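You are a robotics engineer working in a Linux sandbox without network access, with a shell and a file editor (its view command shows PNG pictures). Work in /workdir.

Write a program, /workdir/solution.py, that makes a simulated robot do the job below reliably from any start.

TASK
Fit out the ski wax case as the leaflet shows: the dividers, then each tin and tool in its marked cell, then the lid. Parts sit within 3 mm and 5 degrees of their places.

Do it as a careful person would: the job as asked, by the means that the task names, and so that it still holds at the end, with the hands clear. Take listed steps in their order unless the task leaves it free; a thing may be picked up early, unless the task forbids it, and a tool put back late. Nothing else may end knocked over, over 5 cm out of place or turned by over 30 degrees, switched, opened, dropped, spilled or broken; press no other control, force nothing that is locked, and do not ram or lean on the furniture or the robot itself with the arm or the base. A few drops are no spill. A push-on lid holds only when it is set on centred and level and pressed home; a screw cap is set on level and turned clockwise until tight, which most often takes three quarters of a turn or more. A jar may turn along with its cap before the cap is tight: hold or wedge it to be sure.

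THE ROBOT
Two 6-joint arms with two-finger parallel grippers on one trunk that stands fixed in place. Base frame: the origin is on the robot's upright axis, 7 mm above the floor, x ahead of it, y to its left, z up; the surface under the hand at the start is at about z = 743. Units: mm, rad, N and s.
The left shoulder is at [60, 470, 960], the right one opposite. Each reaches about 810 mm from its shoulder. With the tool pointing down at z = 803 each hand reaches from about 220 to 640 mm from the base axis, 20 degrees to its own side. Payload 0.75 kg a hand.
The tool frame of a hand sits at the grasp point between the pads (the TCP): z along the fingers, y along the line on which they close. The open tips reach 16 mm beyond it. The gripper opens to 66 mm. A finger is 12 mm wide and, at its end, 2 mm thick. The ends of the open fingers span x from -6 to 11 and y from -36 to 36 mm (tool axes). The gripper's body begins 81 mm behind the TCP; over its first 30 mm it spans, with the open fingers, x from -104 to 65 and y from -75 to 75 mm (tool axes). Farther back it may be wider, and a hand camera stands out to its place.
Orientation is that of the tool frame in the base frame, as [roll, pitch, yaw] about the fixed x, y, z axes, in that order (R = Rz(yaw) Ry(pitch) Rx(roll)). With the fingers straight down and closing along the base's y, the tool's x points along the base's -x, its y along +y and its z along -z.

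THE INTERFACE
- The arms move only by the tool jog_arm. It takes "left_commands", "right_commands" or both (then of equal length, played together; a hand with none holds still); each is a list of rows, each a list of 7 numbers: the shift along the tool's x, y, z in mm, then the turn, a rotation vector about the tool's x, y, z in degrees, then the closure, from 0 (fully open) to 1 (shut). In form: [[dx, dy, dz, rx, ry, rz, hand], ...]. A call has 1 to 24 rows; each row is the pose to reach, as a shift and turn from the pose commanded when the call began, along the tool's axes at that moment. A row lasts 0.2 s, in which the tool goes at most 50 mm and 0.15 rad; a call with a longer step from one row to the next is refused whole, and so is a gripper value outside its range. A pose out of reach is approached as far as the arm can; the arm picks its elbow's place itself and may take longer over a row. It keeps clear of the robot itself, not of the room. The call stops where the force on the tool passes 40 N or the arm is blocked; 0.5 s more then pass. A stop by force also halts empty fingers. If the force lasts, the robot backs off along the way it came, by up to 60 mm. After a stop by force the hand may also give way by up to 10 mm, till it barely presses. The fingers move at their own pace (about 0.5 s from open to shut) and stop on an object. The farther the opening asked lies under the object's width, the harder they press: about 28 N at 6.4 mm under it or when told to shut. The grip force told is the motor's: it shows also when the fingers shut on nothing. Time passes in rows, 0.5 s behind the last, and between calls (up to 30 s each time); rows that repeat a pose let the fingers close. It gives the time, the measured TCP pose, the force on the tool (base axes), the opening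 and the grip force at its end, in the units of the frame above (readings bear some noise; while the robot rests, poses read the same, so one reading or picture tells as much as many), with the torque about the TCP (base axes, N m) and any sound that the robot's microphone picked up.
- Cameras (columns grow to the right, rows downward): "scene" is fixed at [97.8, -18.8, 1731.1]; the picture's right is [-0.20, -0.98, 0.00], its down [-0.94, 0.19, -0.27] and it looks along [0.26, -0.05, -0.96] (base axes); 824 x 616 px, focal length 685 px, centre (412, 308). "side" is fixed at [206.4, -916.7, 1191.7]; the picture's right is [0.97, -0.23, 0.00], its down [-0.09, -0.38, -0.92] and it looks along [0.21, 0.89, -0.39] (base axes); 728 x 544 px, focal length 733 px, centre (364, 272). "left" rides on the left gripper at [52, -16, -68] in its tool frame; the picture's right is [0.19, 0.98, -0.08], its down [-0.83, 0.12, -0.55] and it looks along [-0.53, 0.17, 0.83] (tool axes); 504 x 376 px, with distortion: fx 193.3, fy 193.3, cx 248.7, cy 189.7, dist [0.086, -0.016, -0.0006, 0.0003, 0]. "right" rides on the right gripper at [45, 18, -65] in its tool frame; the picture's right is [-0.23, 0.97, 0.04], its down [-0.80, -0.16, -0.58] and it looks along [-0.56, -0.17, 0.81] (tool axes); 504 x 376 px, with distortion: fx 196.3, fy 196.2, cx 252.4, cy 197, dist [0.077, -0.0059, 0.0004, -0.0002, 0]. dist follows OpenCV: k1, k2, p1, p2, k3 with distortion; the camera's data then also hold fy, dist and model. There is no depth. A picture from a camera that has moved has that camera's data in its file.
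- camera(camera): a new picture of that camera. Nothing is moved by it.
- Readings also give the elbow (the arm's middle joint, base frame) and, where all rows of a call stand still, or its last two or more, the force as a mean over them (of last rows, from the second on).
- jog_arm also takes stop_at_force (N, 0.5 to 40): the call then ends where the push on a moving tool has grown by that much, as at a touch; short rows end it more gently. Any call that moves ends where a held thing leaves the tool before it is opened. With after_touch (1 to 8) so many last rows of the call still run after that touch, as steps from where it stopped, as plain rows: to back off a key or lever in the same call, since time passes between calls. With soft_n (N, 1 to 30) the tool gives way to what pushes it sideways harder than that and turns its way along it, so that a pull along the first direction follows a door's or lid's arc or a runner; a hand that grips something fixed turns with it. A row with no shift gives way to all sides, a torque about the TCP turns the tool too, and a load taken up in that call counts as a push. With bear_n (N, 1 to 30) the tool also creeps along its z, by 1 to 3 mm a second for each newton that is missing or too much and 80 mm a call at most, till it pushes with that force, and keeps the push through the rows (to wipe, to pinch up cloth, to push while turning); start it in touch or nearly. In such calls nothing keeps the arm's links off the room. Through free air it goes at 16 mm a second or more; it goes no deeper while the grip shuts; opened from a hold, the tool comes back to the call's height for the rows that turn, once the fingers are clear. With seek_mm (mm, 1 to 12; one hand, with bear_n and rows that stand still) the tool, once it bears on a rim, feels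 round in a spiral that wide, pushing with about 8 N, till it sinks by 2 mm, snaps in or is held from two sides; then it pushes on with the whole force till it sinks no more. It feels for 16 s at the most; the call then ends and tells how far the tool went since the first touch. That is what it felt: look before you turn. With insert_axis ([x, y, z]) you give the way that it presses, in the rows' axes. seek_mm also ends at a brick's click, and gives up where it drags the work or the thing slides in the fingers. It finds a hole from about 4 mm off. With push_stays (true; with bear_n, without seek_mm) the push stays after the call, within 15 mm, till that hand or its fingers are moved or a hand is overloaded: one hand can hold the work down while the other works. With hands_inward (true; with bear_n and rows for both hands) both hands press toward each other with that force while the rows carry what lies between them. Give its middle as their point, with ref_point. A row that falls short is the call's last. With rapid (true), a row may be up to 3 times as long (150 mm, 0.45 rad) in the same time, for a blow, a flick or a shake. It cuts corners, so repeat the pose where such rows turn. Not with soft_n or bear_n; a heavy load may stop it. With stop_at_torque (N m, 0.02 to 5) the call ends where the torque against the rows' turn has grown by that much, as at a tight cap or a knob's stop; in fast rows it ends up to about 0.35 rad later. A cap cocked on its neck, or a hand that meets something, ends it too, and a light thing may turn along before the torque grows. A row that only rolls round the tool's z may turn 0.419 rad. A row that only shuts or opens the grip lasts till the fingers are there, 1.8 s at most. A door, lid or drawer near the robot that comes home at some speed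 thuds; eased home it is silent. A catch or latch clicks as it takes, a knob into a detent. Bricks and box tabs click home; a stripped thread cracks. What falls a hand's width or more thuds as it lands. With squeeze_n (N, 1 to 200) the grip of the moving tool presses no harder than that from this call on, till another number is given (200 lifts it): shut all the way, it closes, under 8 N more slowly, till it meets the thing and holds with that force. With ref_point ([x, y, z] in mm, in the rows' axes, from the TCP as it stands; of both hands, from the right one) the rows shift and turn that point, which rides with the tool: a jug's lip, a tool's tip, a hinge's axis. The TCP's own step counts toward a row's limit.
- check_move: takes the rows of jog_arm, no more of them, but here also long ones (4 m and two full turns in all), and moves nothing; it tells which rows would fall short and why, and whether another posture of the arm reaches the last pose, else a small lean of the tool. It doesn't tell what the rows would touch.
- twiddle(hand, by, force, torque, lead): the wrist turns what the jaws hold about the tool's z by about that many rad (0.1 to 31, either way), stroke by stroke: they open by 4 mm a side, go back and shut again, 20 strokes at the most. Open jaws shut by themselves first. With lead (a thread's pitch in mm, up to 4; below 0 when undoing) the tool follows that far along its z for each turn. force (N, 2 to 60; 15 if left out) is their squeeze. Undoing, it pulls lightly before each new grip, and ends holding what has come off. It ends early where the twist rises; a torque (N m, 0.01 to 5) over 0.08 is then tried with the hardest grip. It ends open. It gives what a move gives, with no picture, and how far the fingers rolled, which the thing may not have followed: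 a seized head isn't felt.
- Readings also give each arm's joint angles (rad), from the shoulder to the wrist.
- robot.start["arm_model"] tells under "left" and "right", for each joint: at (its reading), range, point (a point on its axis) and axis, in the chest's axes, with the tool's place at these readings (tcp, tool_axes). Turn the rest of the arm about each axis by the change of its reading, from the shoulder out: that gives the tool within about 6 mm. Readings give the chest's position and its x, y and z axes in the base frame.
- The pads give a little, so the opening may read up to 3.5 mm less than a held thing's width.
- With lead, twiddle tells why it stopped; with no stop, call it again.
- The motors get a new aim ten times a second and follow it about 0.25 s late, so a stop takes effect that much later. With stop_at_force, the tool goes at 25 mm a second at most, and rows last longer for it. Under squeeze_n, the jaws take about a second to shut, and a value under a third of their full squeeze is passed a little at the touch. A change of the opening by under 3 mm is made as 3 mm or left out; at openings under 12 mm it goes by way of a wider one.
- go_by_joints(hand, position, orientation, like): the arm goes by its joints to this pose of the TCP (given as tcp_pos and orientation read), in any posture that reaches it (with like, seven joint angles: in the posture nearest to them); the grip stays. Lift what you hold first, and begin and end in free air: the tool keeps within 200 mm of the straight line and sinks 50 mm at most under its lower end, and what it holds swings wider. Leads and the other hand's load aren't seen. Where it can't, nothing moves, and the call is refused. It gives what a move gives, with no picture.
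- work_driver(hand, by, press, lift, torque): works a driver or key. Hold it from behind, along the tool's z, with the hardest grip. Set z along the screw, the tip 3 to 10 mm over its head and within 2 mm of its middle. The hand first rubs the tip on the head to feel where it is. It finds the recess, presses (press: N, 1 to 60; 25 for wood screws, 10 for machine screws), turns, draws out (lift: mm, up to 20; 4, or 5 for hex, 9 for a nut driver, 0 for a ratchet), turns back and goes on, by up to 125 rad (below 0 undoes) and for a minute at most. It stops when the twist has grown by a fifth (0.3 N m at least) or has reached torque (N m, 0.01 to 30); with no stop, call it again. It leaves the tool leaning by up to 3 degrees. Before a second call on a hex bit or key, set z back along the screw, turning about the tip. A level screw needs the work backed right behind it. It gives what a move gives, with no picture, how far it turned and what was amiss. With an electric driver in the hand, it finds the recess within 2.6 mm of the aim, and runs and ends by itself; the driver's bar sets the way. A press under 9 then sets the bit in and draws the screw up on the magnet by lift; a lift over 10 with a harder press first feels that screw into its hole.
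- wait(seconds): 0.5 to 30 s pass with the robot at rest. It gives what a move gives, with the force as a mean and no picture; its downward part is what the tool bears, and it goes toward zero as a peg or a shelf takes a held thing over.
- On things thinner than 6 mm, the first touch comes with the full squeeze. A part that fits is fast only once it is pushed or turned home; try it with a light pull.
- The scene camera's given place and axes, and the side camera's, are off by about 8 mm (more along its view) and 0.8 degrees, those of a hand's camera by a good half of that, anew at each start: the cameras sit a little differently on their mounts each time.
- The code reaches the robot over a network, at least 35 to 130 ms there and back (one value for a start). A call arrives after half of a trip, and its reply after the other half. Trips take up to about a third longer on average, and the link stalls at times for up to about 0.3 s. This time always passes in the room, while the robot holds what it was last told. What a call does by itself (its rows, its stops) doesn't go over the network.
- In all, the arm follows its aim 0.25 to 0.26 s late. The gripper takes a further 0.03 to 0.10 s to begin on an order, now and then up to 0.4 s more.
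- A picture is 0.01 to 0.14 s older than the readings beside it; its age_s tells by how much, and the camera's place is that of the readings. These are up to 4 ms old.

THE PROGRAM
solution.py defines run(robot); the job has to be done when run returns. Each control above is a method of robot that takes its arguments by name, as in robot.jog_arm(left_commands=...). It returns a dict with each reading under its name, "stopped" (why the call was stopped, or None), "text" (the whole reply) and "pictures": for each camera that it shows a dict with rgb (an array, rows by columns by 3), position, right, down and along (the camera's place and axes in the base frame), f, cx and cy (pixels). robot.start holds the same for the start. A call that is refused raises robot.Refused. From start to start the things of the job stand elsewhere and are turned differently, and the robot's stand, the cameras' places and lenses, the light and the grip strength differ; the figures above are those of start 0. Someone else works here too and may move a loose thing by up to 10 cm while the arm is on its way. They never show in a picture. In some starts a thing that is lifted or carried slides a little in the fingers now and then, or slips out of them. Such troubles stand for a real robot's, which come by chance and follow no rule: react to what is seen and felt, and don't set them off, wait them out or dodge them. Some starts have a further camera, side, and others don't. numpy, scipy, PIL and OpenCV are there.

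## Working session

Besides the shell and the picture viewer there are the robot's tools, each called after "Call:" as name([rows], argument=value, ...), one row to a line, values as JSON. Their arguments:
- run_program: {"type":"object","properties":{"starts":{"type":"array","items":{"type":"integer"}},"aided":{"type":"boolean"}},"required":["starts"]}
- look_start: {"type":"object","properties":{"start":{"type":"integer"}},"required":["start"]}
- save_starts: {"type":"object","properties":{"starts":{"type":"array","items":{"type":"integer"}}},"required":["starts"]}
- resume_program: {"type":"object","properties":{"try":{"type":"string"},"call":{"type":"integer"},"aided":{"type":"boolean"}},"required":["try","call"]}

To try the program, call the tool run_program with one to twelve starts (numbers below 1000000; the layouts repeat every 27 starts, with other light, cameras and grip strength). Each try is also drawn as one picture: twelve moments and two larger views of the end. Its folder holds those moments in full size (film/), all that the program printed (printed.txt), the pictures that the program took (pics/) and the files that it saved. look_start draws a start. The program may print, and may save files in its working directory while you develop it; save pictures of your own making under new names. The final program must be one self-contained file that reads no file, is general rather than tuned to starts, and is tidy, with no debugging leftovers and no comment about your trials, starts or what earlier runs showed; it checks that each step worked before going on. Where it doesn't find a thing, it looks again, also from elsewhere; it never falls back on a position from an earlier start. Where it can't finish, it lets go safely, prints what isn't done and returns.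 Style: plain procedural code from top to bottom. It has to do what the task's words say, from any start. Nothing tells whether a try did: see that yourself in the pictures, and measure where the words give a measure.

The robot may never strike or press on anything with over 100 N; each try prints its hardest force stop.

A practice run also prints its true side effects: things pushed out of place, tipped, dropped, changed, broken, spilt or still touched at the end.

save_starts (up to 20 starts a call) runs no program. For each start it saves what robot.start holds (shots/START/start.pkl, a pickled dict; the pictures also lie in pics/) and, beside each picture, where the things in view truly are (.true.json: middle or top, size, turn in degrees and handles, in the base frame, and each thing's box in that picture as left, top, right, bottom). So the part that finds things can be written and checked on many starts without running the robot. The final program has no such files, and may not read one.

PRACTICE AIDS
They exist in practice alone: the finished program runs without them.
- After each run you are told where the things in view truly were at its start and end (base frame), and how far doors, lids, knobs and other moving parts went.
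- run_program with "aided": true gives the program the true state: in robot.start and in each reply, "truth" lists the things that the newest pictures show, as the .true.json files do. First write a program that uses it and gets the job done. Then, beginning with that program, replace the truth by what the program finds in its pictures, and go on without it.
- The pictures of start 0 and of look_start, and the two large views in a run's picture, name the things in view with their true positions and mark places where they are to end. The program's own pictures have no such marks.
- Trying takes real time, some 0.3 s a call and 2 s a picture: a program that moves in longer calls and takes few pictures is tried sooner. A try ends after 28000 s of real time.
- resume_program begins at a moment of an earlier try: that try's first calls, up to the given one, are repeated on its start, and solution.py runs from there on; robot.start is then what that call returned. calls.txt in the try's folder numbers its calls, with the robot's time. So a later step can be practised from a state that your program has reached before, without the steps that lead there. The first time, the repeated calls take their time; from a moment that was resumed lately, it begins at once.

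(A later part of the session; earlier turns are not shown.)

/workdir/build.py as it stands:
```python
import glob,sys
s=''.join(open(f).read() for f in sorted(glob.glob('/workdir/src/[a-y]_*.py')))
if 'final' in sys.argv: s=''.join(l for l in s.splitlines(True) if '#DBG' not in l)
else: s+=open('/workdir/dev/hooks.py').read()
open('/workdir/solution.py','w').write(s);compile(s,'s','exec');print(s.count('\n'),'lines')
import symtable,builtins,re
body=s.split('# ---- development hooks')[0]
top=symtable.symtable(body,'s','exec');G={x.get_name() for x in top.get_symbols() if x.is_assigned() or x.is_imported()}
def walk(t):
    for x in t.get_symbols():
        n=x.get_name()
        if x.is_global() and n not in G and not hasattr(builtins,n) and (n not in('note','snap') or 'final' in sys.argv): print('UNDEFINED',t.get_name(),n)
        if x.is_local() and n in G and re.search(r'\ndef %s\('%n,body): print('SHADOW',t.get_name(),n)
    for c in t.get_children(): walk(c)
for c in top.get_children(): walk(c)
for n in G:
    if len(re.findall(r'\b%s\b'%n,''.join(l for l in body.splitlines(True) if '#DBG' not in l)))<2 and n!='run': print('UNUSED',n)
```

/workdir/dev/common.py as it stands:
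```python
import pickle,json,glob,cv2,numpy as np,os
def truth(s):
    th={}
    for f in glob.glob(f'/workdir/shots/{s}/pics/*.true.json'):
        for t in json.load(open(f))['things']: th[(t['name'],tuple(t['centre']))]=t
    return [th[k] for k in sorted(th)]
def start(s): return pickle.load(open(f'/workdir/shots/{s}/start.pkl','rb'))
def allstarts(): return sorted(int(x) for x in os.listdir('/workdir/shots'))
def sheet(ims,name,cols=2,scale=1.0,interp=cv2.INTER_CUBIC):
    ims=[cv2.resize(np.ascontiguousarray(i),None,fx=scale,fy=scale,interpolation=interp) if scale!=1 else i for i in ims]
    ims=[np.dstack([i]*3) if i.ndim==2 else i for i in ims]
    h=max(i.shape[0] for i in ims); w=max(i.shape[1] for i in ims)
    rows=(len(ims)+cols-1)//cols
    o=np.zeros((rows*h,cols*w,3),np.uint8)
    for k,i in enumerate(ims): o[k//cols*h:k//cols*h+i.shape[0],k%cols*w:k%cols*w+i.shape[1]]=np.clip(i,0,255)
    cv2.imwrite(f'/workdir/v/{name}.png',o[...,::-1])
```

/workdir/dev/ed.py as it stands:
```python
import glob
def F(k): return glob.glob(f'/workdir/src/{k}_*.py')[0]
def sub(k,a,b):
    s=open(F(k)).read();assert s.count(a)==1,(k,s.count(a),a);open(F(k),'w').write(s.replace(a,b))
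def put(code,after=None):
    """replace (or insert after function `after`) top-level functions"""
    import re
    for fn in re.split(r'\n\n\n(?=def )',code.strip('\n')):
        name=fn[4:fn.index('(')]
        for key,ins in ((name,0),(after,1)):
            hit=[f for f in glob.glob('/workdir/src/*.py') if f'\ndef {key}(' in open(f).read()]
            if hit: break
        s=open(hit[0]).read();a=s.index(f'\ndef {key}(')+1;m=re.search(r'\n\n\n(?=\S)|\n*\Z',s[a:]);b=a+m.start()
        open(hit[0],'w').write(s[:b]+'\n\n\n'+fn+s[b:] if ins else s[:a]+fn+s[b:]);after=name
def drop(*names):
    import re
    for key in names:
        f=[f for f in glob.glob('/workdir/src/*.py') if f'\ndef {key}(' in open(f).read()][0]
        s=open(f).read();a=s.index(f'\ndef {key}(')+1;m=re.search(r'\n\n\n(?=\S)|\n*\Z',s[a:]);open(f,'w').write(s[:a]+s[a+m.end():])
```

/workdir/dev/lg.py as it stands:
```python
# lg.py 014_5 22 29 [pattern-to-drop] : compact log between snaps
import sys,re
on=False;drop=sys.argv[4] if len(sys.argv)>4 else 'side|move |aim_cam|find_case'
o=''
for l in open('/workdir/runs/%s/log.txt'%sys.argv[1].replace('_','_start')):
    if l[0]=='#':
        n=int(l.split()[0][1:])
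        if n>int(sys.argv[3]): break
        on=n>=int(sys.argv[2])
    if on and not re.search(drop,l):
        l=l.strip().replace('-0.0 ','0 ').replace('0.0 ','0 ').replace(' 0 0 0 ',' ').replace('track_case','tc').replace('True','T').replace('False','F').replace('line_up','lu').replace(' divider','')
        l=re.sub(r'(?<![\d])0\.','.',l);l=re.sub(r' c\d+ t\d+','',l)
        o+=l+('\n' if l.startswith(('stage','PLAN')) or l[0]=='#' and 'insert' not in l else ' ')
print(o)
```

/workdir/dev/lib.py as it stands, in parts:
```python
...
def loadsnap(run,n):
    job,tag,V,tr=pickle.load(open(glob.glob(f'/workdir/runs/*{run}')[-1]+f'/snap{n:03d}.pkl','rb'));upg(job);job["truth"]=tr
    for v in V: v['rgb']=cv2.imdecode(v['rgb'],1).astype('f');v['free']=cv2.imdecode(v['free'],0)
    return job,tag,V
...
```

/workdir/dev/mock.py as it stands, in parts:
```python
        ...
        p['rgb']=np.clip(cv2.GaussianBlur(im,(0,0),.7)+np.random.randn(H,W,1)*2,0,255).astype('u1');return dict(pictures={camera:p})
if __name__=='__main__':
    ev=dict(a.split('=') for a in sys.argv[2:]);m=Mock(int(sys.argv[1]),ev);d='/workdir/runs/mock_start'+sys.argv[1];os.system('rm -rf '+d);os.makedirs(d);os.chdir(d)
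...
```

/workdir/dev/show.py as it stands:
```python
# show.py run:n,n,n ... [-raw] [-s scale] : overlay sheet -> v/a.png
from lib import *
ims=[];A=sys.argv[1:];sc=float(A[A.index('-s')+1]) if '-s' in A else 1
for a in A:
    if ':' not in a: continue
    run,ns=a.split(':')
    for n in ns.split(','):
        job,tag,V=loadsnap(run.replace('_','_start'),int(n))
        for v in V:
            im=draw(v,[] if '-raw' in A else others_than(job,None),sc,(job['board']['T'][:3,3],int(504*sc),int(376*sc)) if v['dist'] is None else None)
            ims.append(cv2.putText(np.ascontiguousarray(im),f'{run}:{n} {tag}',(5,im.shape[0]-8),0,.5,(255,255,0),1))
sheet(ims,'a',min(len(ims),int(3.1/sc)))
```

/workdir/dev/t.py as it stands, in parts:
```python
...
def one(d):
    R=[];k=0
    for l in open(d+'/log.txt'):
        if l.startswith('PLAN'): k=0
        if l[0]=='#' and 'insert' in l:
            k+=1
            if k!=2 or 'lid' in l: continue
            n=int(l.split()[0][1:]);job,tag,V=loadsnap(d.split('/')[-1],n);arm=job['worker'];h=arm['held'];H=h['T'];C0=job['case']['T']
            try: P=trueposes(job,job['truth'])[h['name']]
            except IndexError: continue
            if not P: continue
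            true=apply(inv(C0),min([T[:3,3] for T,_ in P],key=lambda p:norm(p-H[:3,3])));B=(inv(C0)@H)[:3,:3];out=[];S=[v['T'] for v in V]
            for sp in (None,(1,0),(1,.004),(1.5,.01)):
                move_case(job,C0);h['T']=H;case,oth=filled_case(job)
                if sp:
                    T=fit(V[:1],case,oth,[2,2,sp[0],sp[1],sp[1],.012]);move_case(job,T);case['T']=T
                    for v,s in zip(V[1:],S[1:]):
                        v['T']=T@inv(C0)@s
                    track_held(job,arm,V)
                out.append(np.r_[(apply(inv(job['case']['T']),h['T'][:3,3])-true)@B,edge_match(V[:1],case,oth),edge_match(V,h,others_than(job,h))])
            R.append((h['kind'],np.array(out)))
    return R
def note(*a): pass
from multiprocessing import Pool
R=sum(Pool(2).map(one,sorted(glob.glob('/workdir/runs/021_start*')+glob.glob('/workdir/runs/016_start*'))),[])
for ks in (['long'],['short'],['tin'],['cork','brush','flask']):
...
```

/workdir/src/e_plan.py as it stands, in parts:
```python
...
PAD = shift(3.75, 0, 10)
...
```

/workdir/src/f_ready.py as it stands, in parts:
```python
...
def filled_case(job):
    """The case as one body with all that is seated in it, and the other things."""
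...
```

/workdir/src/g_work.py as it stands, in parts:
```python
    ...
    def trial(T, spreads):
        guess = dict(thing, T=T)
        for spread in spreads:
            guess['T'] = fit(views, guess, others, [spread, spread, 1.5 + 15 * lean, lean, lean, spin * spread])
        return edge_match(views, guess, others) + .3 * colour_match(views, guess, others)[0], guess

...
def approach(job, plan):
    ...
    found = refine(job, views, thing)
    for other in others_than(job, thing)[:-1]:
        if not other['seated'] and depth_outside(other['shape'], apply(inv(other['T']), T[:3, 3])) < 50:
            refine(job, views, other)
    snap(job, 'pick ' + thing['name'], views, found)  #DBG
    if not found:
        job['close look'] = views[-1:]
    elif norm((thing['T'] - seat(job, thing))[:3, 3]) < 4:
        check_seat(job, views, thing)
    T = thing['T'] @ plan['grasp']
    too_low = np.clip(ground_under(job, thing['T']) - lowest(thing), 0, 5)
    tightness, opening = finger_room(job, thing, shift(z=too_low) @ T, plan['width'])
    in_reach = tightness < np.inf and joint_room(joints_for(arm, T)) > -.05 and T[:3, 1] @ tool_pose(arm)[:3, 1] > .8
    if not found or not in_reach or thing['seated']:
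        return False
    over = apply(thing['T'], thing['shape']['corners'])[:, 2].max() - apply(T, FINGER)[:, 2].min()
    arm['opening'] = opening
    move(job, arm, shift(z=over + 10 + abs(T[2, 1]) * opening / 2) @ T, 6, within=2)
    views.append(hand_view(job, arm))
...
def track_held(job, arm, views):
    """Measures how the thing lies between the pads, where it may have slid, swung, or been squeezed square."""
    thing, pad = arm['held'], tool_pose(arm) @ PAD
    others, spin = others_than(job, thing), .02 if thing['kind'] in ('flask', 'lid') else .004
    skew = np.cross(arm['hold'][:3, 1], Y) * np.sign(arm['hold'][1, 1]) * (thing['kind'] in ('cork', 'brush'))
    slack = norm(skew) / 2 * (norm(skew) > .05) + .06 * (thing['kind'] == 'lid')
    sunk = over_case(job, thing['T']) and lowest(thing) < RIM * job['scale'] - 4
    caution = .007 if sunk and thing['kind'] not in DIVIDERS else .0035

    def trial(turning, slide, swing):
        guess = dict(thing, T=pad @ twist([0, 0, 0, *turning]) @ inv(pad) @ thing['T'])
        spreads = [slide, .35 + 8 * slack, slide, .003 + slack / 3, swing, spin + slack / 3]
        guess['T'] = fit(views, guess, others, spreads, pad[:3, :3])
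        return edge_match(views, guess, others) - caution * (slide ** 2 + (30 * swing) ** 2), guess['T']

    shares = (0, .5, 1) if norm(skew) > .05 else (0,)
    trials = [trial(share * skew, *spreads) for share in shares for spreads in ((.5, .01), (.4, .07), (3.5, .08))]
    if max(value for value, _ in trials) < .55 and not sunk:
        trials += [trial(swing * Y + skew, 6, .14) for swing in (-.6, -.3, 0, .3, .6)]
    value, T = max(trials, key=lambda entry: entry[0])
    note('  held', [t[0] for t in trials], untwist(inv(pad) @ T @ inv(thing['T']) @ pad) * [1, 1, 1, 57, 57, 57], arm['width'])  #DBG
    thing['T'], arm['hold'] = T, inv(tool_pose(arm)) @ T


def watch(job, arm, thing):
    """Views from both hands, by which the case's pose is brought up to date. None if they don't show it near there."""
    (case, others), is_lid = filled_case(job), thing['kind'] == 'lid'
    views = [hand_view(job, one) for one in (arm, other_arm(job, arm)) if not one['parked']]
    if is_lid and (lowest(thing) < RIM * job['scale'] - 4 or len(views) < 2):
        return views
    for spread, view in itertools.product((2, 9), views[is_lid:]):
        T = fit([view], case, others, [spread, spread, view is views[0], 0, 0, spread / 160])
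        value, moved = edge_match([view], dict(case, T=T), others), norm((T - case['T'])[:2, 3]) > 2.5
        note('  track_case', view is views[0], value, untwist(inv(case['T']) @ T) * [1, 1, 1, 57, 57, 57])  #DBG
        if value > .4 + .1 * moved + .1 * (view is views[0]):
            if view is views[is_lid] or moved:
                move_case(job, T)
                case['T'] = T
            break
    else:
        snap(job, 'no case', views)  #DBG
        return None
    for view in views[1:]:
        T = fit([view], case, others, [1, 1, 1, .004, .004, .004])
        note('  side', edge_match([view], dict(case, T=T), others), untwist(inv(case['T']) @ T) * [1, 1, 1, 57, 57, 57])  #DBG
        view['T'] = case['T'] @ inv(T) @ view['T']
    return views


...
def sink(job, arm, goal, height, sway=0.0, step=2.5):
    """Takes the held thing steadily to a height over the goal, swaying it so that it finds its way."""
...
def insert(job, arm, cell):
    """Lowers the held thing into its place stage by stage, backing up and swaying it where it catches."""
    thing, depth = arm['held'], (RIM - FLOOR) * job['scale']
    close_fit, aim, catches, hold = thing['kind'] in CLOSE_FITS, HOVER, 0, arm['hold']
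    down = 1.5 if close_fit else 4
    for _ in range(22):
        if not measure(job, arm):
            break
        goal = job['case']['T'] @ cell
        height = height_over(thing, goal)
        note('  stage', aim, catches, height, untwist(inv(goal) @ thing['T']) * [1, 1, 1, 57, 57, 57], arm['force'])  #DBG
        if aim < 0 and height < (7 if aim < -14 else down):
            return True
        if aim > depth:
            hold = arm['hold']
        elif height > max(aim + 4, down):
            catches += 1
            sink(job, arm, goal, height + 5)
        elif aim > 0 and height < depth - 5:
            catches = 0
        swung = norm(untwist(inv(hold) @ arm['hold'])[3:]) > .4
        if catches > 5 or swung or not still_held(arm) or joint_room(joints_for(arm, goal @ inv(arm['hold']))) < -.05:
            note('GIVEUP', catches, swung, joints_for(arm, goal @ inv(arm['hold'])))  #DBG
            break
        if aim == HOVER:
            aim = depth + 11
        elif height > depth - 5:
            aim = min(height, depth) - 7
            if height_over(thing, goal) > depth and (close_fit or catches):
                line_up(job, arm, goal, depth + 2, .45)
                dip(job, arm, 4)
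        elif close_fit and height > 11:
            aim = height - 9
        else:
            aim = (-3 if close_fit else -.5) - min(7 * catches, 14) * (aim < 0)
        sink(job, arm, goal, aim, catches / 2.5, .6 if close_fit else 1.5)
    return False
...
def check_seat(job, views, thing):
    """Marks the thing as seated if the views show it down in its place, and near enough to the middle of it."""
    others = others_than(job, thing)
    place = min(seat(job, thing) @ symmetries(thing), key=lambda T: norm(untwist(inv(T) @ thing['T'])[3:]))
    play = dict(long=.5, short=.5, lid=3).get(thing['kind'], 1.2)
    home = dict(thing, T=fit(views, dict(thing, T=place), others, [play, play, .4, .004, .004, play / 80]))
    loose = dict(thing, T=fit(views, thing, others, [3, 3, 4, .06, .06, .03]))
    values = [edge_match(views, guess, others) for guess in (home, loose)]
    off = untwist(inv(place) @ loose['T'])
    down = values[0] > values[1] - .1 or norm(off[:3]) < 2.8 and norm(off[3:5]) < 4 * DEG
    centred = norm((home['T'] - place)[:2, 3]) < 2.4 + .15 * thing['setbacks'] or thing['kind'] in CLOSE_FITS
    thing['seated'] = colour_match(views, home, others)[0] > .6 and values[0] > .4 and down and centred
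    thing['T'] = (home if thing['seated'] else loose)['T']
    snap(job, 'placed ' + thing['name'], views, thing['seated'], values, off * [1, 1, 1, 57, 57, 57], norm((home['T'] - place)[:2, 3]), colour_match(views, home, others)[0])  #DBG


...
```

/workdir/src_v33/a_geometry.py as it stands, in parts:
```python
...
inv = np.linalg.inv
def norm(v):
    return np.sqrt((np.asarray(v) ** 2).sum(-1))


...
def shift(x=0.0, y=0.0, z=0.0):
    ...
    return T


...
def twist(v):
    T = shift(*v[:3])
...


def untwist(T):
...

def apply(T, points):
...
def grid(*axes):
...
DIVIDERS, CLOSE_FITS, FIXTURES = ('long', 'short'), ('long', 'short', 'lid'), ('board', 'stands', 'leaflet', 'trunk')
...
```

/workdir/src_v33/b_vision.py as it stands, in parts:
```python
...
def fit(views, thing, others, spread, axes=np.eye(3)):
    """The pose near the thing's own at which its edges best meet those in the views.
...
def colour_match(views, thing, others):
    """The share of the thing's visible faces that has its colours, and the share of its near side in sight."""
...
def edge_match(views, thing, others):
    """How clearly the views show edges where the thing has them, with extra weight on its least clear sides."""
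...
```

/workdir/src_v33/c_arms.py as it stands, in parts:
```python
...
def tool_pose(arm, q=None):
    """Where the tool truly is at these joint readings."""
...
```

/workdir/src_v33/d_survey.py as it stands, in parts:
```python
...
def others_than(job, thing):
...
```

```bash
cd /workdir && python dev/lg.py 021_22 91 104 'move |aim_cam|find_case'; python dev/show.py 021_22:93,96,101 -s 1 | tail -1
```

```text
#91 pick yellow tin T
refine yellow tin 1 .96 1.00 1.00 [.2 0 -.6] -2.05 #92 last look T
gripped 32.40 33.45 [-.4 -.3 -2.6 0 0 .0] tc T .76 [-.2 -.5 -.1] side .81 [.5 .2 0 0 .4 .0] held (.39 .38 .49 .12 .12 .36 .32 .09) [-1.1 .5 -3.1 0 2.9 -.0] 32.20 #93 insert yellow tin stage 75 0 76.90 [1.0 0 76.0 0 3.0 .0] [-3.5 7.9 -.7]
tc T .61 [-.7 -.4 -.2] side .81 [1.2 .6 0 0 .3 .2] held (.46 .46 .53 .16 .20 .46 .29 .24) [-.9 -.1 4.0 0 2.1 -.0] 32.20 #94 insert yellow tin stage 35.16 0 30.56 [0 .5 29.9 -.2 2.1 .2] [.6 -.7 1.1]
tc T .54 [-.1 -.3 -.0] side .81 [1.3 1.1 -.1 0 .4 .2] held (.48 .44 .50 .20 .26 .29 .34 .10) [.5 -.2 2.6 0 .2 .0] 32.20 #95 insert yellow tin stage 17.16 0 17.77 [.3 -.6 17.7 .1 -.1 -.1] [-3.9 7.4 8.0]
tc T .52 [.1 .2 -.0] side .78 [1.4 1.0 -.1 0 .3 .3] held (.45 .40 .67) [-.3 -.2 15.6 0 -1.0 .0] 32.20 #96 insert yellow tin stage -.50 0 -1.20 [.8 1.6 -1.6 .6 -1.3 .1] [-4.7 9.5 17.4]
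centre [.6 -1.7 -1.6] lu [-.9 -.4 .4 -.1 .2 -.1] [0 -1.7 1.9 -3.3 -4.0 -.7] lu [-.2 -.3 .3 -.1 .1 -.0] [-.1 -.6 0 -.3 -1.1 -.8] tc T .78 [.7 .3 .3] side .80 [.6 .5 0 0 .3 -.0] #97 placed yellow tin T (.96 .95) [-1.2 -1.6 .3 .8 -1.4 -.2] 2.35 .98
#98 survey (.69 .78 .54 .79)
PLAN (cork right 1.92 1 43.45 15.00 .00 [13.9 0 15.2])
refine cork 1 .98 1.00 1.00 [-.7 1.4 2.8] .36 refine brush 1 .68 1.00 1.00 [3.2 1.4 -.9] -1.35 #99 pick cork T
refine cork 1 1.00 1.00 1.00 [0 .3 -1.4] -1.25 #100 last look T
gripped 32.90 33.45 [.5 .8 -1.1 0 0 .0] tc T .73 [2.0 1.7 .1] side .76 [-1.5 -.7 1.3 .4 -.1 -.0] held (.22 .21 .16 .57 .57 .08 .04 .03) [-2.5 .3 15.5 0 -24.6 -.1] 32.60 #101 insert cork stage 75 0 71.05 [8.0 2.0 54.3 0 -24.6 -.1] [5.3 6.9 -.5]
GIVEUP 0 F [1.0 1.2 .2 -.3 2.0 -.6] #102 survey (.69 .77 .54 .78)
PLAN (cork right 7.07 2 46.60 39.70 .01 [22.1 -.3 27.6])
held (.72 .75 .71) [.6 .1 0 0 -1.0 .0] 32.60 #103 down cork
held (.92 .91 .86) [0 0 -.1 0 .1 -.0] 32.60 #104 down cork
refine cork 1 .64 1.00 1.00 [-1.3 -.9 1.7] .91 
```

View /workdir/v/a.png

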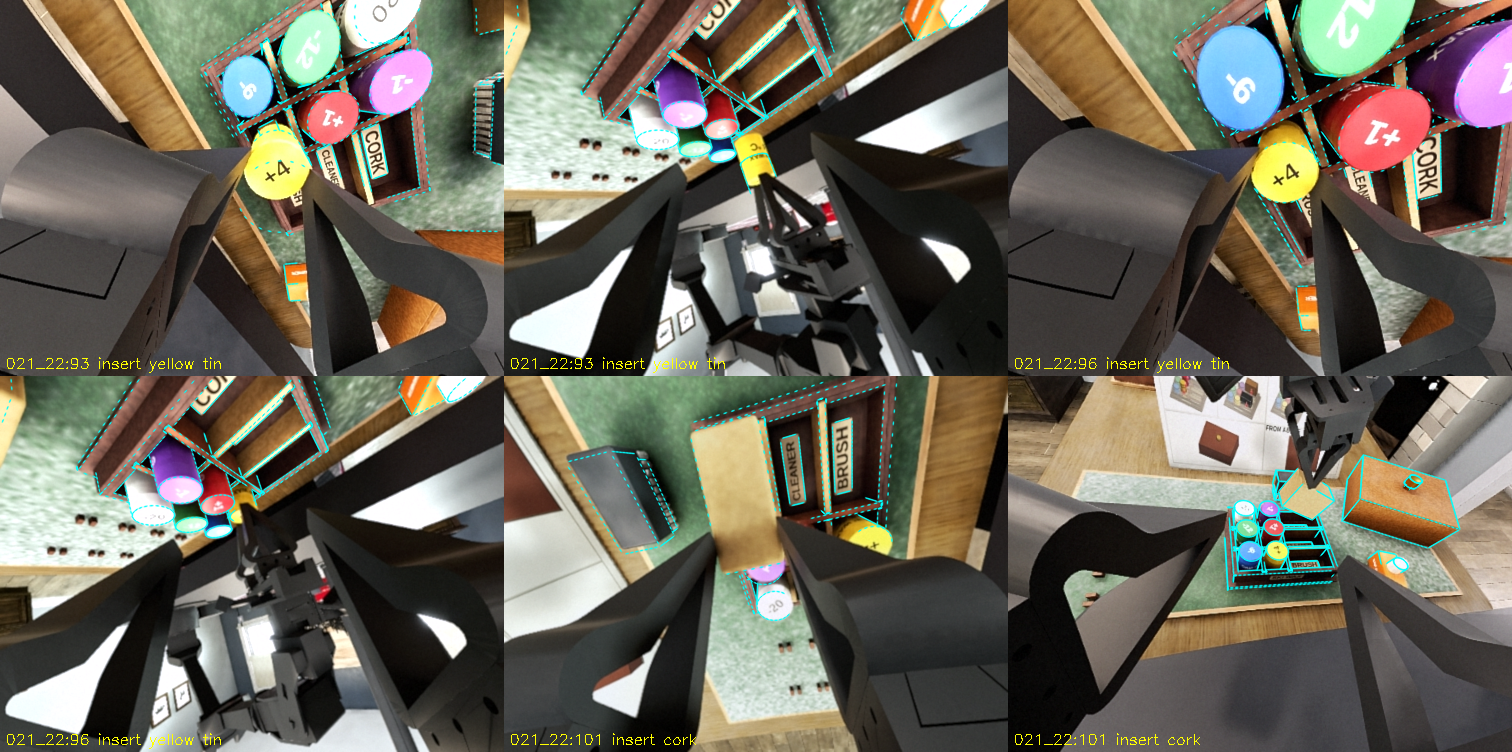

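```bash
cd /workdir && python - <<'E'
import sys;sys.path.insert(0,'dev')
from ed import *
sub('g',"""    def trial(turning, slide, swing):
        guess = dict(thing, T=pad @ twist([0, 0, 0, *turning]) @ inv(pad) @ thing['T'])
""","""    def trial(turning, slide, swing, drop=0):
        guess = dict(thing, T=shift(z=-drop) @ pad @ twist([0, 0, 0, *turning]) @ inv(pad) @ thing['T'])
""")
sub('g',"""    if max(value for value, _ in trials) < .55 and not sunk:
        trials += [trial(swing * Y + skew, 6, .14) for swing in (-.6, -.3, 0, .3, .6)]
""","""    if max(value for value, _ in trials) < .6 and not sunk:
        trials += [trial(swing * Y + skew, 4.5, .12, drop) for swing, drop in grid(np.linspace(-.6, .6, 5), [0, 8, 16])]
""")
E
python build.py; cat dev/lib.py | head -50; cat dev/hooks.py
```

```text
1720 lines
import glob,sys,time
from common import *
for f in sorted(glob.glob('/workdir/src/[a-y]_*.py')): exec(compile(open(f).read(),f,'exec'))
np.set_printoptions(suppress=True,precision=3,linewidth=200)
def draw(view,things,sc=2,crop=None,col=(0,255,255)):
    im=cv2.resize(view['rgb'].astype('u1'),None,fx=sc,fy=sc,interpolation=cv2.INTER_CUBIC)
    for t in things:
        _,px,n,_=visible_edges(view,t,[o for o in things if o is not t])
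        for p,m in zip((px+.5)*sc-.5,n):
            d=m[::-1]*[1,-1]*1.5;cv2.line(im,((p-d)*16).astype(int),((p+d)*16).astype(int),t.get('col',col),1,cv2.LINE_AA,4)
    if crop is not None:
        c=(project(view,np.array(crop[0],float))*sc).astype(int);w,h=crop[1:];im=np.pad(im,((h,h),(w,w),(0,0)));c=np.clip(c,0,[im.shape[1]-2*w,im.shape[0]-2*h]);im=im[c[1]+h//2:c[1]+h//2+h,c[0]+w//2:c[0]+w//2+w]
    return im
def read_pose(reply, name):
    T = shift(*reply[name + '_tcp_pos']);T[:3, :3] = Rotation.from_euler('xyz', reply[name + '_orientation']).as_matrix();return T
def loadpic(f):
    c=json.load(open(f[:-3]+'json'));c['rgb']=cv2.imread(f)[...,::-1].copy();return c
TN={'long divider':'long divider','short divider':'short divider','brush':'black ski brush','cork':'waxing cork','flask':'orange cleaner flask','lid':'wax case lid','case':'ski wax case','board':'green project board',**{c+' tin':c+' wax tin' for c in TIN_CELLS}}
def loadjob(s):
    job,v,hv=pickle.load(open(f"/workdir/dev/job{s}.pkl","rb"));upg(job)
    for w in hv+[v]: w['rgb']=w['rgb'].astype('f')
    return job,v,hv
def trueposes(job,tr):
    tt=lambda t:shift(*t['centre'])@turn('z',t['yaw']*DEG)
    A=job['case']['T']@inv(tt([t for t in tr if t['name']=='ski wax case'][0]))
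    return {n:[(A@tt(t),t['tilt']) for t in tr if t['name']==m] for n,m in TN.items()}
def setup_true(s):
    job,v,hv=loadjob(s);P=trueposes(job,truth(s))
    for p in job['parts']: p['T'],p['tilt']=P[p['name']].pop()
    al=job['parts']+[job['case'],job['board']]
    for p in job['parts']:
        p['T0']=p['T'];p['T']=fit(hv+[v],p,[o for o in al if o is not p],[2,2,.3,.002,.002,.02])
    return job,v,hv
def _f(a):
    if isinstance(a,(float,np.floating)): return '%.2f'%a
    if isinstance(a,np.ndarray) and a.ndim==1: return '['+' '.join('%.1f'%x for x in a)+']'
    if isinstance(a,(list,tuple)): return '('+' '.join(map(_f,a))+')'
    return str(a)
def note(*a): print(*map(_f,a))
def snap(*a): pass
def loadsnap(run,n):
    job,tag,V,tr=pickle.load(open(glob.glob(f'/workdir/runs/*{run}')[-1]+f'/snap{n:03d}.pkl','rb'));upg(job);job["truth"]=tr
    for v in V: v['rgb']=cv2.imdecode(v['rgb'],1).astype('f');v['free']=cv2.imdecode(v['free'],0)
    return job,tag,V
def upg(job):
    if 'stands' not in job:
        job['stands']=dict(kind='stands',T=job['board']['T']@shift(*np.multiply([-235,-52.5,8.5],job['scale'])))
        job['leaflet']['T']=job['leaflet']['T']@shift(z=-13)
    job.setdefault('trunk',dict(kind='trunk',T=shift(z=-115)))
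    if not job.get('worker'): job['worker']=job['arms'][0]


# ---- development hooks
import pickle as _pk, time as _tm, traceback as _tb
_SEEN=set();_LOG=open('log.txt','w');_N=[0,0,0.,None,_tm.time()]
def _f(a):
    if isinstance(a,(float,np.floating)): return '%.2f'%a
    if isinstance(a,np.ndarray) and a.ndim==1: return '['+' '.join('%.1f'%x for x in a)+']'
    if isinstance(a,(list,tuple)): return '('+' '.join(map(_f,a))+')'
    return str(a)
def note(*a): print(*map(_f,a),file=_LOG,flush=True)
def snap(job,tag,views,*a):
    _N[0]+=1;note('#%d c%d t%d'%(_N[0],_N[1],_N[2]),tag,*a)
    V=[{**{k:x for k,x in v.items() if k!='novel'},'rgb':cv2.imencode('.png',v['rgb'].astype('u1'))[1],'free':cv2.imencode('.png',v['free'])[1]} for v in views]
    _pk.dump(({k:x for k,x in job.items() if k not in('robot','last scene')},tag,V,_N[3]),open('snap%03d.pkl'%_N[0],'wb'))
class _R:
    def __init__(s,r): s.r=r;s.start=r.start;s.Refused=r.Refused
    def __getattr__(s,n):
        def f(**k):
            _N[1]+=1;r=getattr(s.r,n)(**k);_N[2]=r.get('time',_N[2]);_N[3]=r.get('truth',_N[3])
            if r.get('stopped'): note('STOPPED',n,r['stopped'])
            for l in r.get('text','').split('\n'):
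                if n!='camera' and l.strip() and not l.startswith(('time','left_','right_','chest')) and l[:25] not in _SEEN: note('TEXT',l[:200]);_SEEN.add(l[:25]) if 'sound' not in l and 'short' not in l else 0
            return r
        return f
_run=run
def run(robot):
    try: _run(_R(robot))
    except Exception: note(_tb.format_exc());print('CRASH')
    finally: note('END',_N[1],_N[2],_tm.time()-_N[4],_tm.process_time())
```

```bash
cd /workdir/dev && nproc && cat > slip1.py <<'E'
import lib;lib.note=lambda *a:None
from lib import *
import re,multiprocessing as mp
cv2.setNumThreads(1)
def cases():
    o=[]
    for d in sorted(glob.glob('/workdir/runs/021_start*')):
        L=open(d+'/log.txt').read().split('\n')
        for i,l in enumerate(L):
            if l.startswith('#') and ' insert ' in l and L[i+1].split()[:2]==['stage','75']:
                o.append((d.split('/')[-1],int(l.split()[0][1:])))
    return o
def one(a):
    run,n=a;job,tag,V=loadsnap(run,n);arm=job['worker'];th=arm['held'];T0=th['T'].copy();pad=tool_pose(arm)@PAD
    others=others_than(job,th);rng=np.random.default_rng(n);res=[]
    spin=.02 if th['kind'] in('flask','lid') else .004
    for pert in (0,1):
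        d,ang=(rng.uniform(5,18),rng.uniform(-.5,.5)*rng.integers(2)) if pert else (0,0)
        B=pad@twist([0,0,0,0,-ang,0])@inv(pad)@shift(z=d)@T0
        def trial(sw,slide,swing,drop=0):
            g=dict(th,T=shift(z=-drop)@pad@twist([0,0,0,0,sw,0])@inv(pad)@B)
            g['T']=fit(V,g,others,[slide,.35,slide,.003,swing,spin],pad[:3,:3])
            return edge_match(V,g,others),colour_match(V,g,others)[0],norm(apply(g['T']-T0,th['shape']['corners'])).max()
        res.append(([trial(0,*s) for s in((.5,.01),(.4,.07),(3.5,.08))],[trial(s,6,.14) for s in np.linspace(-.6,.6,5)],[trial(s,4.5,.12,dr) for s,dr in grid(np.linspace(-.6,.6,5),[0,8,16])]))
    return run,n,th['kind'],res
if __name__=='__main__':
    R=mp.Pool().map(one,cases());pickle.dump(R,open('slip1.pkl','wb'))
E
time python slip1.py 2>&1 | tail -5
```

```text
2
real	3m30.037s
user	6m55.144s
sys	0m0.473s
```

```bash
cd /workdir/dev && cat > slip2.py <<'E'
import pickle,numpy as np
R=pickle.load(open('slip1.pkl','rb'));print(len(R))
def pick(r,mode,thr,pen,cw):
    base,old,new=r
    t=[(e+cw*(c-1)-p,err) for (e,c,err),p in zip(base,(.001,.016,.063))]
    if max(t)[0]<thr: t+=[(e+cw*(c-1)-pen,err) for e,c,err in (old if mode=='old' else new)]
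    return max(t)[1]
for mode,thr,pen,cw in [('old',.55,.19,0),('new',.55,.19,0),('new',.6,.116,0),('new',.7,.116,0),('new',.6,.116,.3),('new',.7,.116,.3),('new',.7,.116,.6),('new',.7,.15,.6),('new',.8,.116,.6)]:
    e=np.array([[pick(r,mode,thr,pen,cw) for r in x[3]] for x in R])
    print(mode,thr,pen,cw,'unperturbed>3:',(e[:,0]>3).sum(),'>6:',[(x[0][9:],x[1],x[2],round(v)) for x,v in zip(R,e[:,0]) if v>6],'perturbed>3:',(e[:,1]>3).sum(),'>6',(e[:,1]>6).sum(), {k:int(sum(v>6 for x,v in zip(R,e[:,1]) if x[2]==k)) for k in('long','short','tin','cork','brush','flask','lid')})
E
python slip2.py
```

```text
175
old 0.55 0.19 0 unperturbed>3: 0 >6: [] perturbed>3: 40 >6 26 {'long': 4, 'short': 0, 'tin': 16, 'cork': 0, 'brush': 4, 'flask': 2, 'lid': 0}
new 0.55 0.19 0 unperturbed>3: 1 >6: [('22', 93, 'tin', 26)] perturbed>3: 16 >6 4 {'long': 1, 'short': 0, 'tin': 2, 'cork': 0, 'brush': 1, 'flask': 0, 'lid': 0}
new 0.6 0.116 0 unperturbed>3: 2 >6: [('22', 93, 'tin', 26)] perturbed>3: 15 >6 2 {'long': 0, 'short': 0, 'tin': 2, 'cork': 0, 'brush': 0, 'flask': 0, 'lid': 0}
new 0.7 0.116 0 unperturbed>3: 2 >6: [('22', 93, 'tin', 26)] perturbed>3: 15 >6 2 {'long': 0, 'short': 0, 'tin': 2, 'cork': 0, 'brush': 0, 'flask': 0, 'lid': 0}
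new 0.6 0.116 0.3 unperturbed>3: 2 >6: [('22', 93, 'tin', 26)] perturbed>3: 15 >6 2 {'long': 0, 'short': 0, 'tin': 2, 'cork': 0, 'brush': 0, 'flask': 0, 'lid': 0}
new 0.7 0.116 0.3 unperturbed>3: 2 >6: [('22', 93, 'tin', 26)] perturbed>3: 15 >6 2 {'long': 0, 'short': 0, 'tin': 2, 'cork': 0, 'brush': 0, 'flask': 0, 'lid': 0}
new 0.7 0.116 0.6 unperturbed>3: 2 >6: [('22', 93, 'tin', 26)] perturbed>3: 15 >6 2 {'long': 0, 'short': 0, 'tin': 2, 'cork': 0, 'brush': 0, 'flask': 0, 'lid': 0}
new 0.7 0.15 0.6 unperturbed>3: 1 >6: [('22', 93, 'tin', 26)] perturbed>3: 16 >6 2 {'long': 0, 'short': 0, 'tin': 2, 'cork': 0, 'brush': 0, 'flask': 0, 'lid': 0}
new 0.8 0.116 0.6 unperturbed>3: 2 >6: [('22', 93, 'tin', 26)] perturbed>3: 15 >6 2 {'long': 0, 'short': 0, 'tin': 2, 'cork': 0, 'brush': 0, 'flask': 0, 'lid': 0}
```

```bash
cd /workdir && python dev/lg.py 021_15 36 50 'side|move |aim_cam|find_case|line_up|held'; python dev/show.py 021_15:39,40,43 -s 1 | tail -1
```

```text
#36 insert short stage 18.76 0 20.49 [-.5 .3 19.5 0 -.8 .1] [1.3 -.1 2.1]
tc T .83 [0 -.2 .1] #37 insert short stage 11.49 0 11.25 [-.4 .4 11.0 .1 -.2 .1] [.4 1.4 1.4]
tc T .71 [-.2 .4 -.1] #38 insert short stage 2.25 0 1.74 [.3 -.2 1.7 -.3 .1 .1] [.7 -2.1 .3]
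tc T .65 [-.1 .1 -.1] #39 insert short stage -3 0 .50 [.6 -.7 -.1 -.1 .5 .3] [-2.0 1.6 6.5]
centre [.5 -.8 -.1] tc T .85 [1.0 .1 .1] #40 placed short F (.71 .85) [-1.2 1.4 .4 8.3 .1 .1] .45 1.00
#41 survey (.75 .88 .68 .74 .81 .64 .47 .66 .62 .65 .71)
PLAN (short left 2.83 1 14.95 15.00 .00 [-7.9 0 4.4])
refine short 1 .89 1.00 .95 [0 -2.2 2.4] 6.06 #42 pick short T
#43 placed short F (.58 .89) [.8 .8 2.5 3.4 -2.2 -.0] .59 1.00
refine short 1 .95 1.00 .43 [.1 -.5 -2.3] 5.38 #44 last look T
gripped 4.30 4.95 [-1.2 -.9 .7 0 0 -.0] stuck 3.97 [1.1 -1.0 -7.1] tc T .77 [-.3 -3.6 .1] #45 insert short stage 75 0 60.41 [-5.2 -1.3 55.5 .2 -4.1 -.0] [-4.9 6.9 .5]
tc T .88 [-.1 -.2 .1] #46 insert short stage 36.76 0 35.60 [1.0 0 35.4 0 .2 -.2] [1.6 -.7 2.1]
tc T .79 [-.1 -.1 -.1] #47 insert short stage 18.76 0 20.49 [.4 0 19.2 0 -1.1 -.1] [1.7 -1.6 2.7]
tc T .77 [-.3 -.3 .1] #48 insert short stage 11.49 0 12.09 [.5 -.8 11.9 -.2 .1 -.1] [-1.3 2.5 2.0]
tc T .73 [.1 .1 .1] #49 insert short stage 3.09 0 3.70 [.1 -.1 3.7 .2 0 -.1] [.1 1.1 3.1]
tc T .75 [.7 .4 .0] #50 insert short stage -3 0 .42 [.2 0 -.2 .1 .5 .1] [-1.2 1.5 5.4]
centre [-.2 0 -.2] tc T .82 [.3 -.3 -.0] 
```

View /workdir/v/a.png

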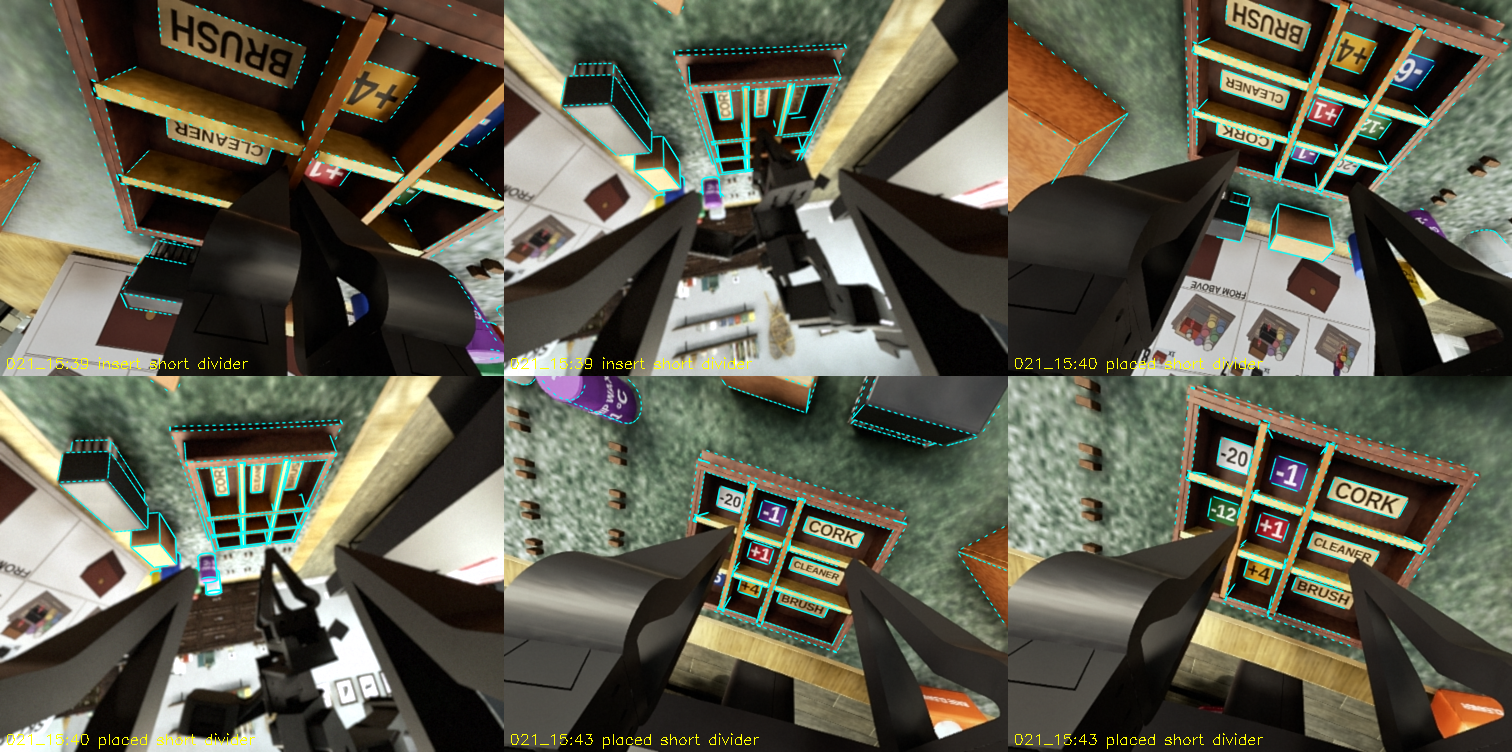

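```bash
cd /workdir && python - <<'E'
import sys;sys.path.insert(0,'dev')
from ed import *
sub('g',"""    for view in views[1:]:
        T = fit([view], case, others, [1, 1, 1, .004, .004, .004])
        note('  side', edge_match([view], dict(case, T=T), others), untwist(inv(case['T']) @ T) * [1, 1, 1, 57, 57, 57])  #DBG
        view['T'] = case['T'] @ inv(T) @ view['T']
    return views
""","""    return views[:1] + [tied_to_case(job, view, 1) for view in views[1:]]
""")
put('''def tied_to_case(job, view, spread):
    """The view with its pose corrected, so that it shows the case just where that is taken to be."""
    case, others = filled_case(job)
    T = fit([view], case, others, np.repeat([1, .004], 3) * spread)
    note('  side', edge_match([view], dict(case, T=T), others), untwist(inv(case['T']) @ T) * [1, 1, 1, 57, 57, 57])  #DBG
    return dict(view, T=case['T'] @ inv(T) @ view['T'])''','filled_case')
sub('g',"""        check_seat(job, views, thing)
    T = thing['T'] @ plan['grasp']
""","""        check_seat(job, [tied_to_case(job, view, 2) for view in views], thing)
    T = thing['T'] @ plan['grasp']
""")
sub('g',"""    off = untwist(inv(place) @ loose['T'])
""","""    off = untwist(inv(place) @ loose['T']) * [1, 1, 1, .3 if thing['kind'] in DIVIDERS else 1, 1, 1]
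""")
E
python build.py; grep -n "^#" runs/021_start35/log.txt | grep -E "lid" | cut -c1-60 | sed -n '1p;$p'; python dev/lg.py 021_35 152 175 'move |aim_cam|find_case|line_up' | cut -c1-330 | tail -22
```

```text
1724 lines
736:#149 c805 t1272 pick lid True
886:#170 c1032 t1547 placed lid True (0.81 0.81) [-1.2 0.1 -
#152 insert lid stage 35.78 0 35.33 [-.1 .2 33.8 -.8 -.3 -.1] [.7 1.6 -.8]
held (.89 .86 .77) [0 0 .1 -1.8 1.6 .7] 25.00 #153 insert lid stage 17.78 0 23.93 [-.1 1.5 19.7 -1.7 1.1 -.5] [2.4 .3 5.6]
held (.88 .85 .75) [.1 0 .3 -1.3 .7 .2] 25.00 #154 insert lid stage 16.93 1 23.92 [-.6 1.8 20.8 -.9 1.1 -.3] [-2.0 -4.4 6.2]
held (.90 .86 .77) [0 .3 .4 -1.3 .8 .4] 25.00 #155 insert lid stage 16.92 2 23.77 [-.4 1.9 20.7 -.7 1.3 -.5] [-1.8 -4.2 5.7]
tc F .66 [-.8 .2 -.1] side .65 [.1 .1 -.3 0 0 .0] held (.83 .82 .77) [0 -.1 .2 -.8 .6 .2] 25.00 #156 insert lid stage 16.77 3 23.90 [.6 1.6 21.9 -.5 .8 -.2] [-3.9 -5.6 8.0]
held (.87 .85 .76) [0 .5 .4 -1.2 .9 .3] 25.00 #157 insert lid stage 16.90 4 23.66 [-.6 1.5 20.7 -.9 1.1 -.2] [-3.6 -5.8 5.1]
held (.85 .82 .72) [-.2 0 .3 -.7 1.2 .3] 25.00 #158 insert lid stage 16.66 5 23.74 [-.7 1.0 21.2 -1.1 .6 -.6] [-3.7 -8.0 7.2]
GIVEUP 6 F [.8 .4 1.8 -.3 .9 .4] #159 survey (.74)
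PLAN (lid right .68 1 35.00 8.87 -6.61 [1.6 -1.0 29.1])
tc F .70 [-.2 .4 .1] side .69 [0 -.1 .2 0 -.2 -.0] held (.84 .82 .77) [.1 -.2 0 0 -.8 -.1] 25.00 #160 insert lid stage 75 0 73.85 [.6 -1.1 73.4 .2 -.1 .2] [-4.4 -2.8 -1.6]
tc F .65 [.2 -.2 .1] side .65 [0 0 -.0] held (.85 .83 .78) [0 -.3 .1 -.1 .1 -.0] 25.00 #161 insert lid stage 35.78 0 35.76 [.5 0 35.5 -.1 -.1 -.1] [.9 .5 -.7]
held (.83 .80 .71) [-.1 .2 .2 -1.0 .3 .2] 25.20 #162 insert lid stage 17.78 0 23.77 [-.2 1.8 21.4 -.5 1.0 -.6] [2.8 -1.4 8.4]
tc F .66 [-.5 .2 -.2] side .66 [.1 0 -.1 0 0 -.0] held (.81 .79 .75) [-.1 -.3 .3 -.4 .7 .4] 25.20 #163 insert lid stage 16.77 1 23.63 [-.5 1.9 22.0 -.5 .6 -.1] [-.7 -1.7 6.8]
tc F .61 [.3 .1 .1] side .61 [0 0 .1 0 0 .0] held (.61 .36 .81) [4.0 .2 -.7 .4 1.3 1.7] 25.00 #164 insert lid stage 16.63 2 24.05 [-.1 -.4 23.9 0 0 -1.9] [-5.1 -6.1 9.8]
held (.82 .79 .70) [-.1 .2 .2 -.2 1.3 .4] 25.00 #165 insert lid stage 17.05 3 23.86 [-.9 1.7 22.3 -.7 .4 -.7] [-2.0 -5.2 8.0]
held (.81 .78 .69) [0 .1 .3 -.7 2.0 -.1] 25.20 #166 insert lid stage 16.86 4 24.04 [-.9 1.9 22.0 -1.5 0 -.3] [-1.8 -6.6 6.1]
held (.86 .83 .74) [-.1 .1 .1 .2 -.8 -.2] 25.20 #167 insert lid stage 17.04 5 16.75 [-.3 -.5 15.2 .7 .4 .3] [-4.5 -4.8 -2.0]
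held (.83 .80 .71) [0 -.2 .1 .1 -.3 -.2] 25.20 #168 insert lid stage 7.75 0 7.17 [-.1 -.2 6.9 .1 .1 .0] [0 1.5 1.2]
held (.86 .83 .74) [0 0 -.1 0 .1 .1] 25.20 #169 insert lid stage -3 0 -.78 [-.2 .7 -1.0 .1 0 .1] [.3 -.1 2.8]
centre [.7 .1 -1.0] #170 placed lid T (.81 .81) [-1.2 .1 -.7 .1 -.2 -.0] 1.23 .92
END 1037 1559.80 1641.81 75.79 
```

```bash
cd /workdir && python - <<'E'
import glob,re
for d in sorted(glob.glob('runs/021_start*')+glob.glob('runs/019_start*')):
    L=open(d+'/log.txt').read().split('\n');o=[];lu=''
    for i,l in enumerate(L):
        if 'line_up' in l: lu=re.search(r'\[(.*?)\]',l)[1].split()
        if l.startswith('#') and 'insert lid' in l:
            w=L[i+1].split();v=re.search(r'\[(.*?)\]',L[i+1])[1].split()
            if 12<float(w[1])<30: o.append('%s(%s %s|%s %s %s)'%('C' if float(w[3])>float(w[1])+4 else 'ok',v[0],v[1],v[3],v[4],v[5]))
        if l.startswith('#') and 'placed lid' in l: o.append(l[l.index('['):][:11])
        if l.startswith('PLAN (lid'): o.append(l.split()[2])
    print(d[5:],' '.join(o[:8]+o[8:][-1:]).replace('0.','.'))
E
```

```text
019_start15 right C(-1.3 1.0|.1 -.8 .7) ok(.3 .9|-.2 -.5 .3) [-.6 -.6 
019_start16 right C(-.4 5.2|.7 -.0 1.1) C(-1.0 4.3|-.1 .2 .6) ok(.5 -1.4|.1 .2 -.0) [-1.2 -.4 
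019_start22 right C(-4.0 3.5|1.1 .3 .0) C(-2.6 4.4|-.3 -.6 .4) C(-.3 2.2|-1.1 .1 .1) ok(-.4 -.6|.6 .9 -.0) [-.3 -.1 
019_start4 right C(-1.9 1.5|-.8 -.5 .0) C(-2.9 3.7|-1.2 -1.3 -.4) C(.3 2.4|-2.3 .8 -.5) ok(.7 -.0|.6 .2 -.0) [-.5 -.4 
021_start15 right C(-.9 -1.1|2.5 -.2 .5) C(-.4 .7|.2 -.6 .7) ok(1.6 -.3|.2 1.0 .0) [.1 -.9 -
021_start16 right C(1.0 1.5|-1.0 .1 1.0) C(-.1 2.1|-1.8 .3 .9) ok(.3 -1.4|.6 -.4 .1) [-.3 -.1 
021_start22 right ok(1.0 .1|.8 -.1 .2) [.2 .4 -1
021_start27 right C(-.8 2.5|-2.2 -.2 -.6) ok(.5 -.1|-.1 -.4 .0) [.6 -.3 -
021_start28 right ok(.8 -.6|-.1 -.0 -.2) [-1.9 .5 -
021_start29 right C(.5 2.2|-2.8 1.0 -.6) ok(1.0 -.7|-.1 .3 -.5) [-.3 -.2 
021_start30 right C(1.1 .6|-.7 .1 -.6) C(-1.2 1.6|-.4 -.4 -.3) C(.8 2.1|-.7 -.1 -.4) ok(.8 -.0|.3 -.2 .1) [-1.2 -.7 
021_start32 right ok(.5 -1.4|.8 .6 -.1) [-.3 -.2 
021_start35 right C(-.1 1.5|-1.7 1.1 -.5) C(-.6 1.8|-.9 1.1 -.3) C(-.4 1.9|-.7 1.3 -.5) C(.6 1.6|-.5 .8 -.2) C(-.6 1.5|-.9 1.1 -.2) C(-.7 1.0|-1.1 .6 -.6) right [-1.2 .1 -
021_start4 right ok(.6 1.0|-1.4 .8 -.3) [-.7 -.3 
021_start41 right ok(.3 -.7|-.4 .5 -.4) [-.2 -.7 
021_start44 right C(-.0 2.1|.1 -.1 2.2) C(-1.7 -.3|.2 -2.0 .8) ok(.7 -2.0|-.3 1.3 .4) [-.6 -.2 
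```

```bash
cd /workdir && python - <<'E'
import sys;sys.path.insert(0,'dev')
from ed import *
sub('g',"""    down = 1.5 if close_fit else 4
""","""    down, aside = 1.5 if close_fit else 4, np.zeros(2)
""")
sub('g',"""            catches += 1
            sink(job, arm, goal, height + 5)
""","""            catches, lean = catches + 1, thing['T'][:2, 2] * (thing['kind'] == 'lid')
            aside = aside / 2 - .8 * lean / max(norm(lean), .02)
            sink(job, arm, goal, height + 5)
""")
sub('g',"""            aim = min(height, depth) - 7
""","""            aim, goal = min(height, depth) - 7, shift(*aside) @ goal
""")
sub('g','''    """Lowers the held thing into its place stage by stage, backing up and swaying it where it catches."""
''','''    """Lowers the held thing into its place stage by stage, backing up and swaying it where it catches.

    A lid that has caught is aimed a little toward the side on which it hung."""
''')
E
python build.py; timeout 550 python dev/mock.py 44 skip=11 2>&1 | tail -5 | cut -c1-200
```

```text
1727 lines
The case is fitted out and closed.
[]
```

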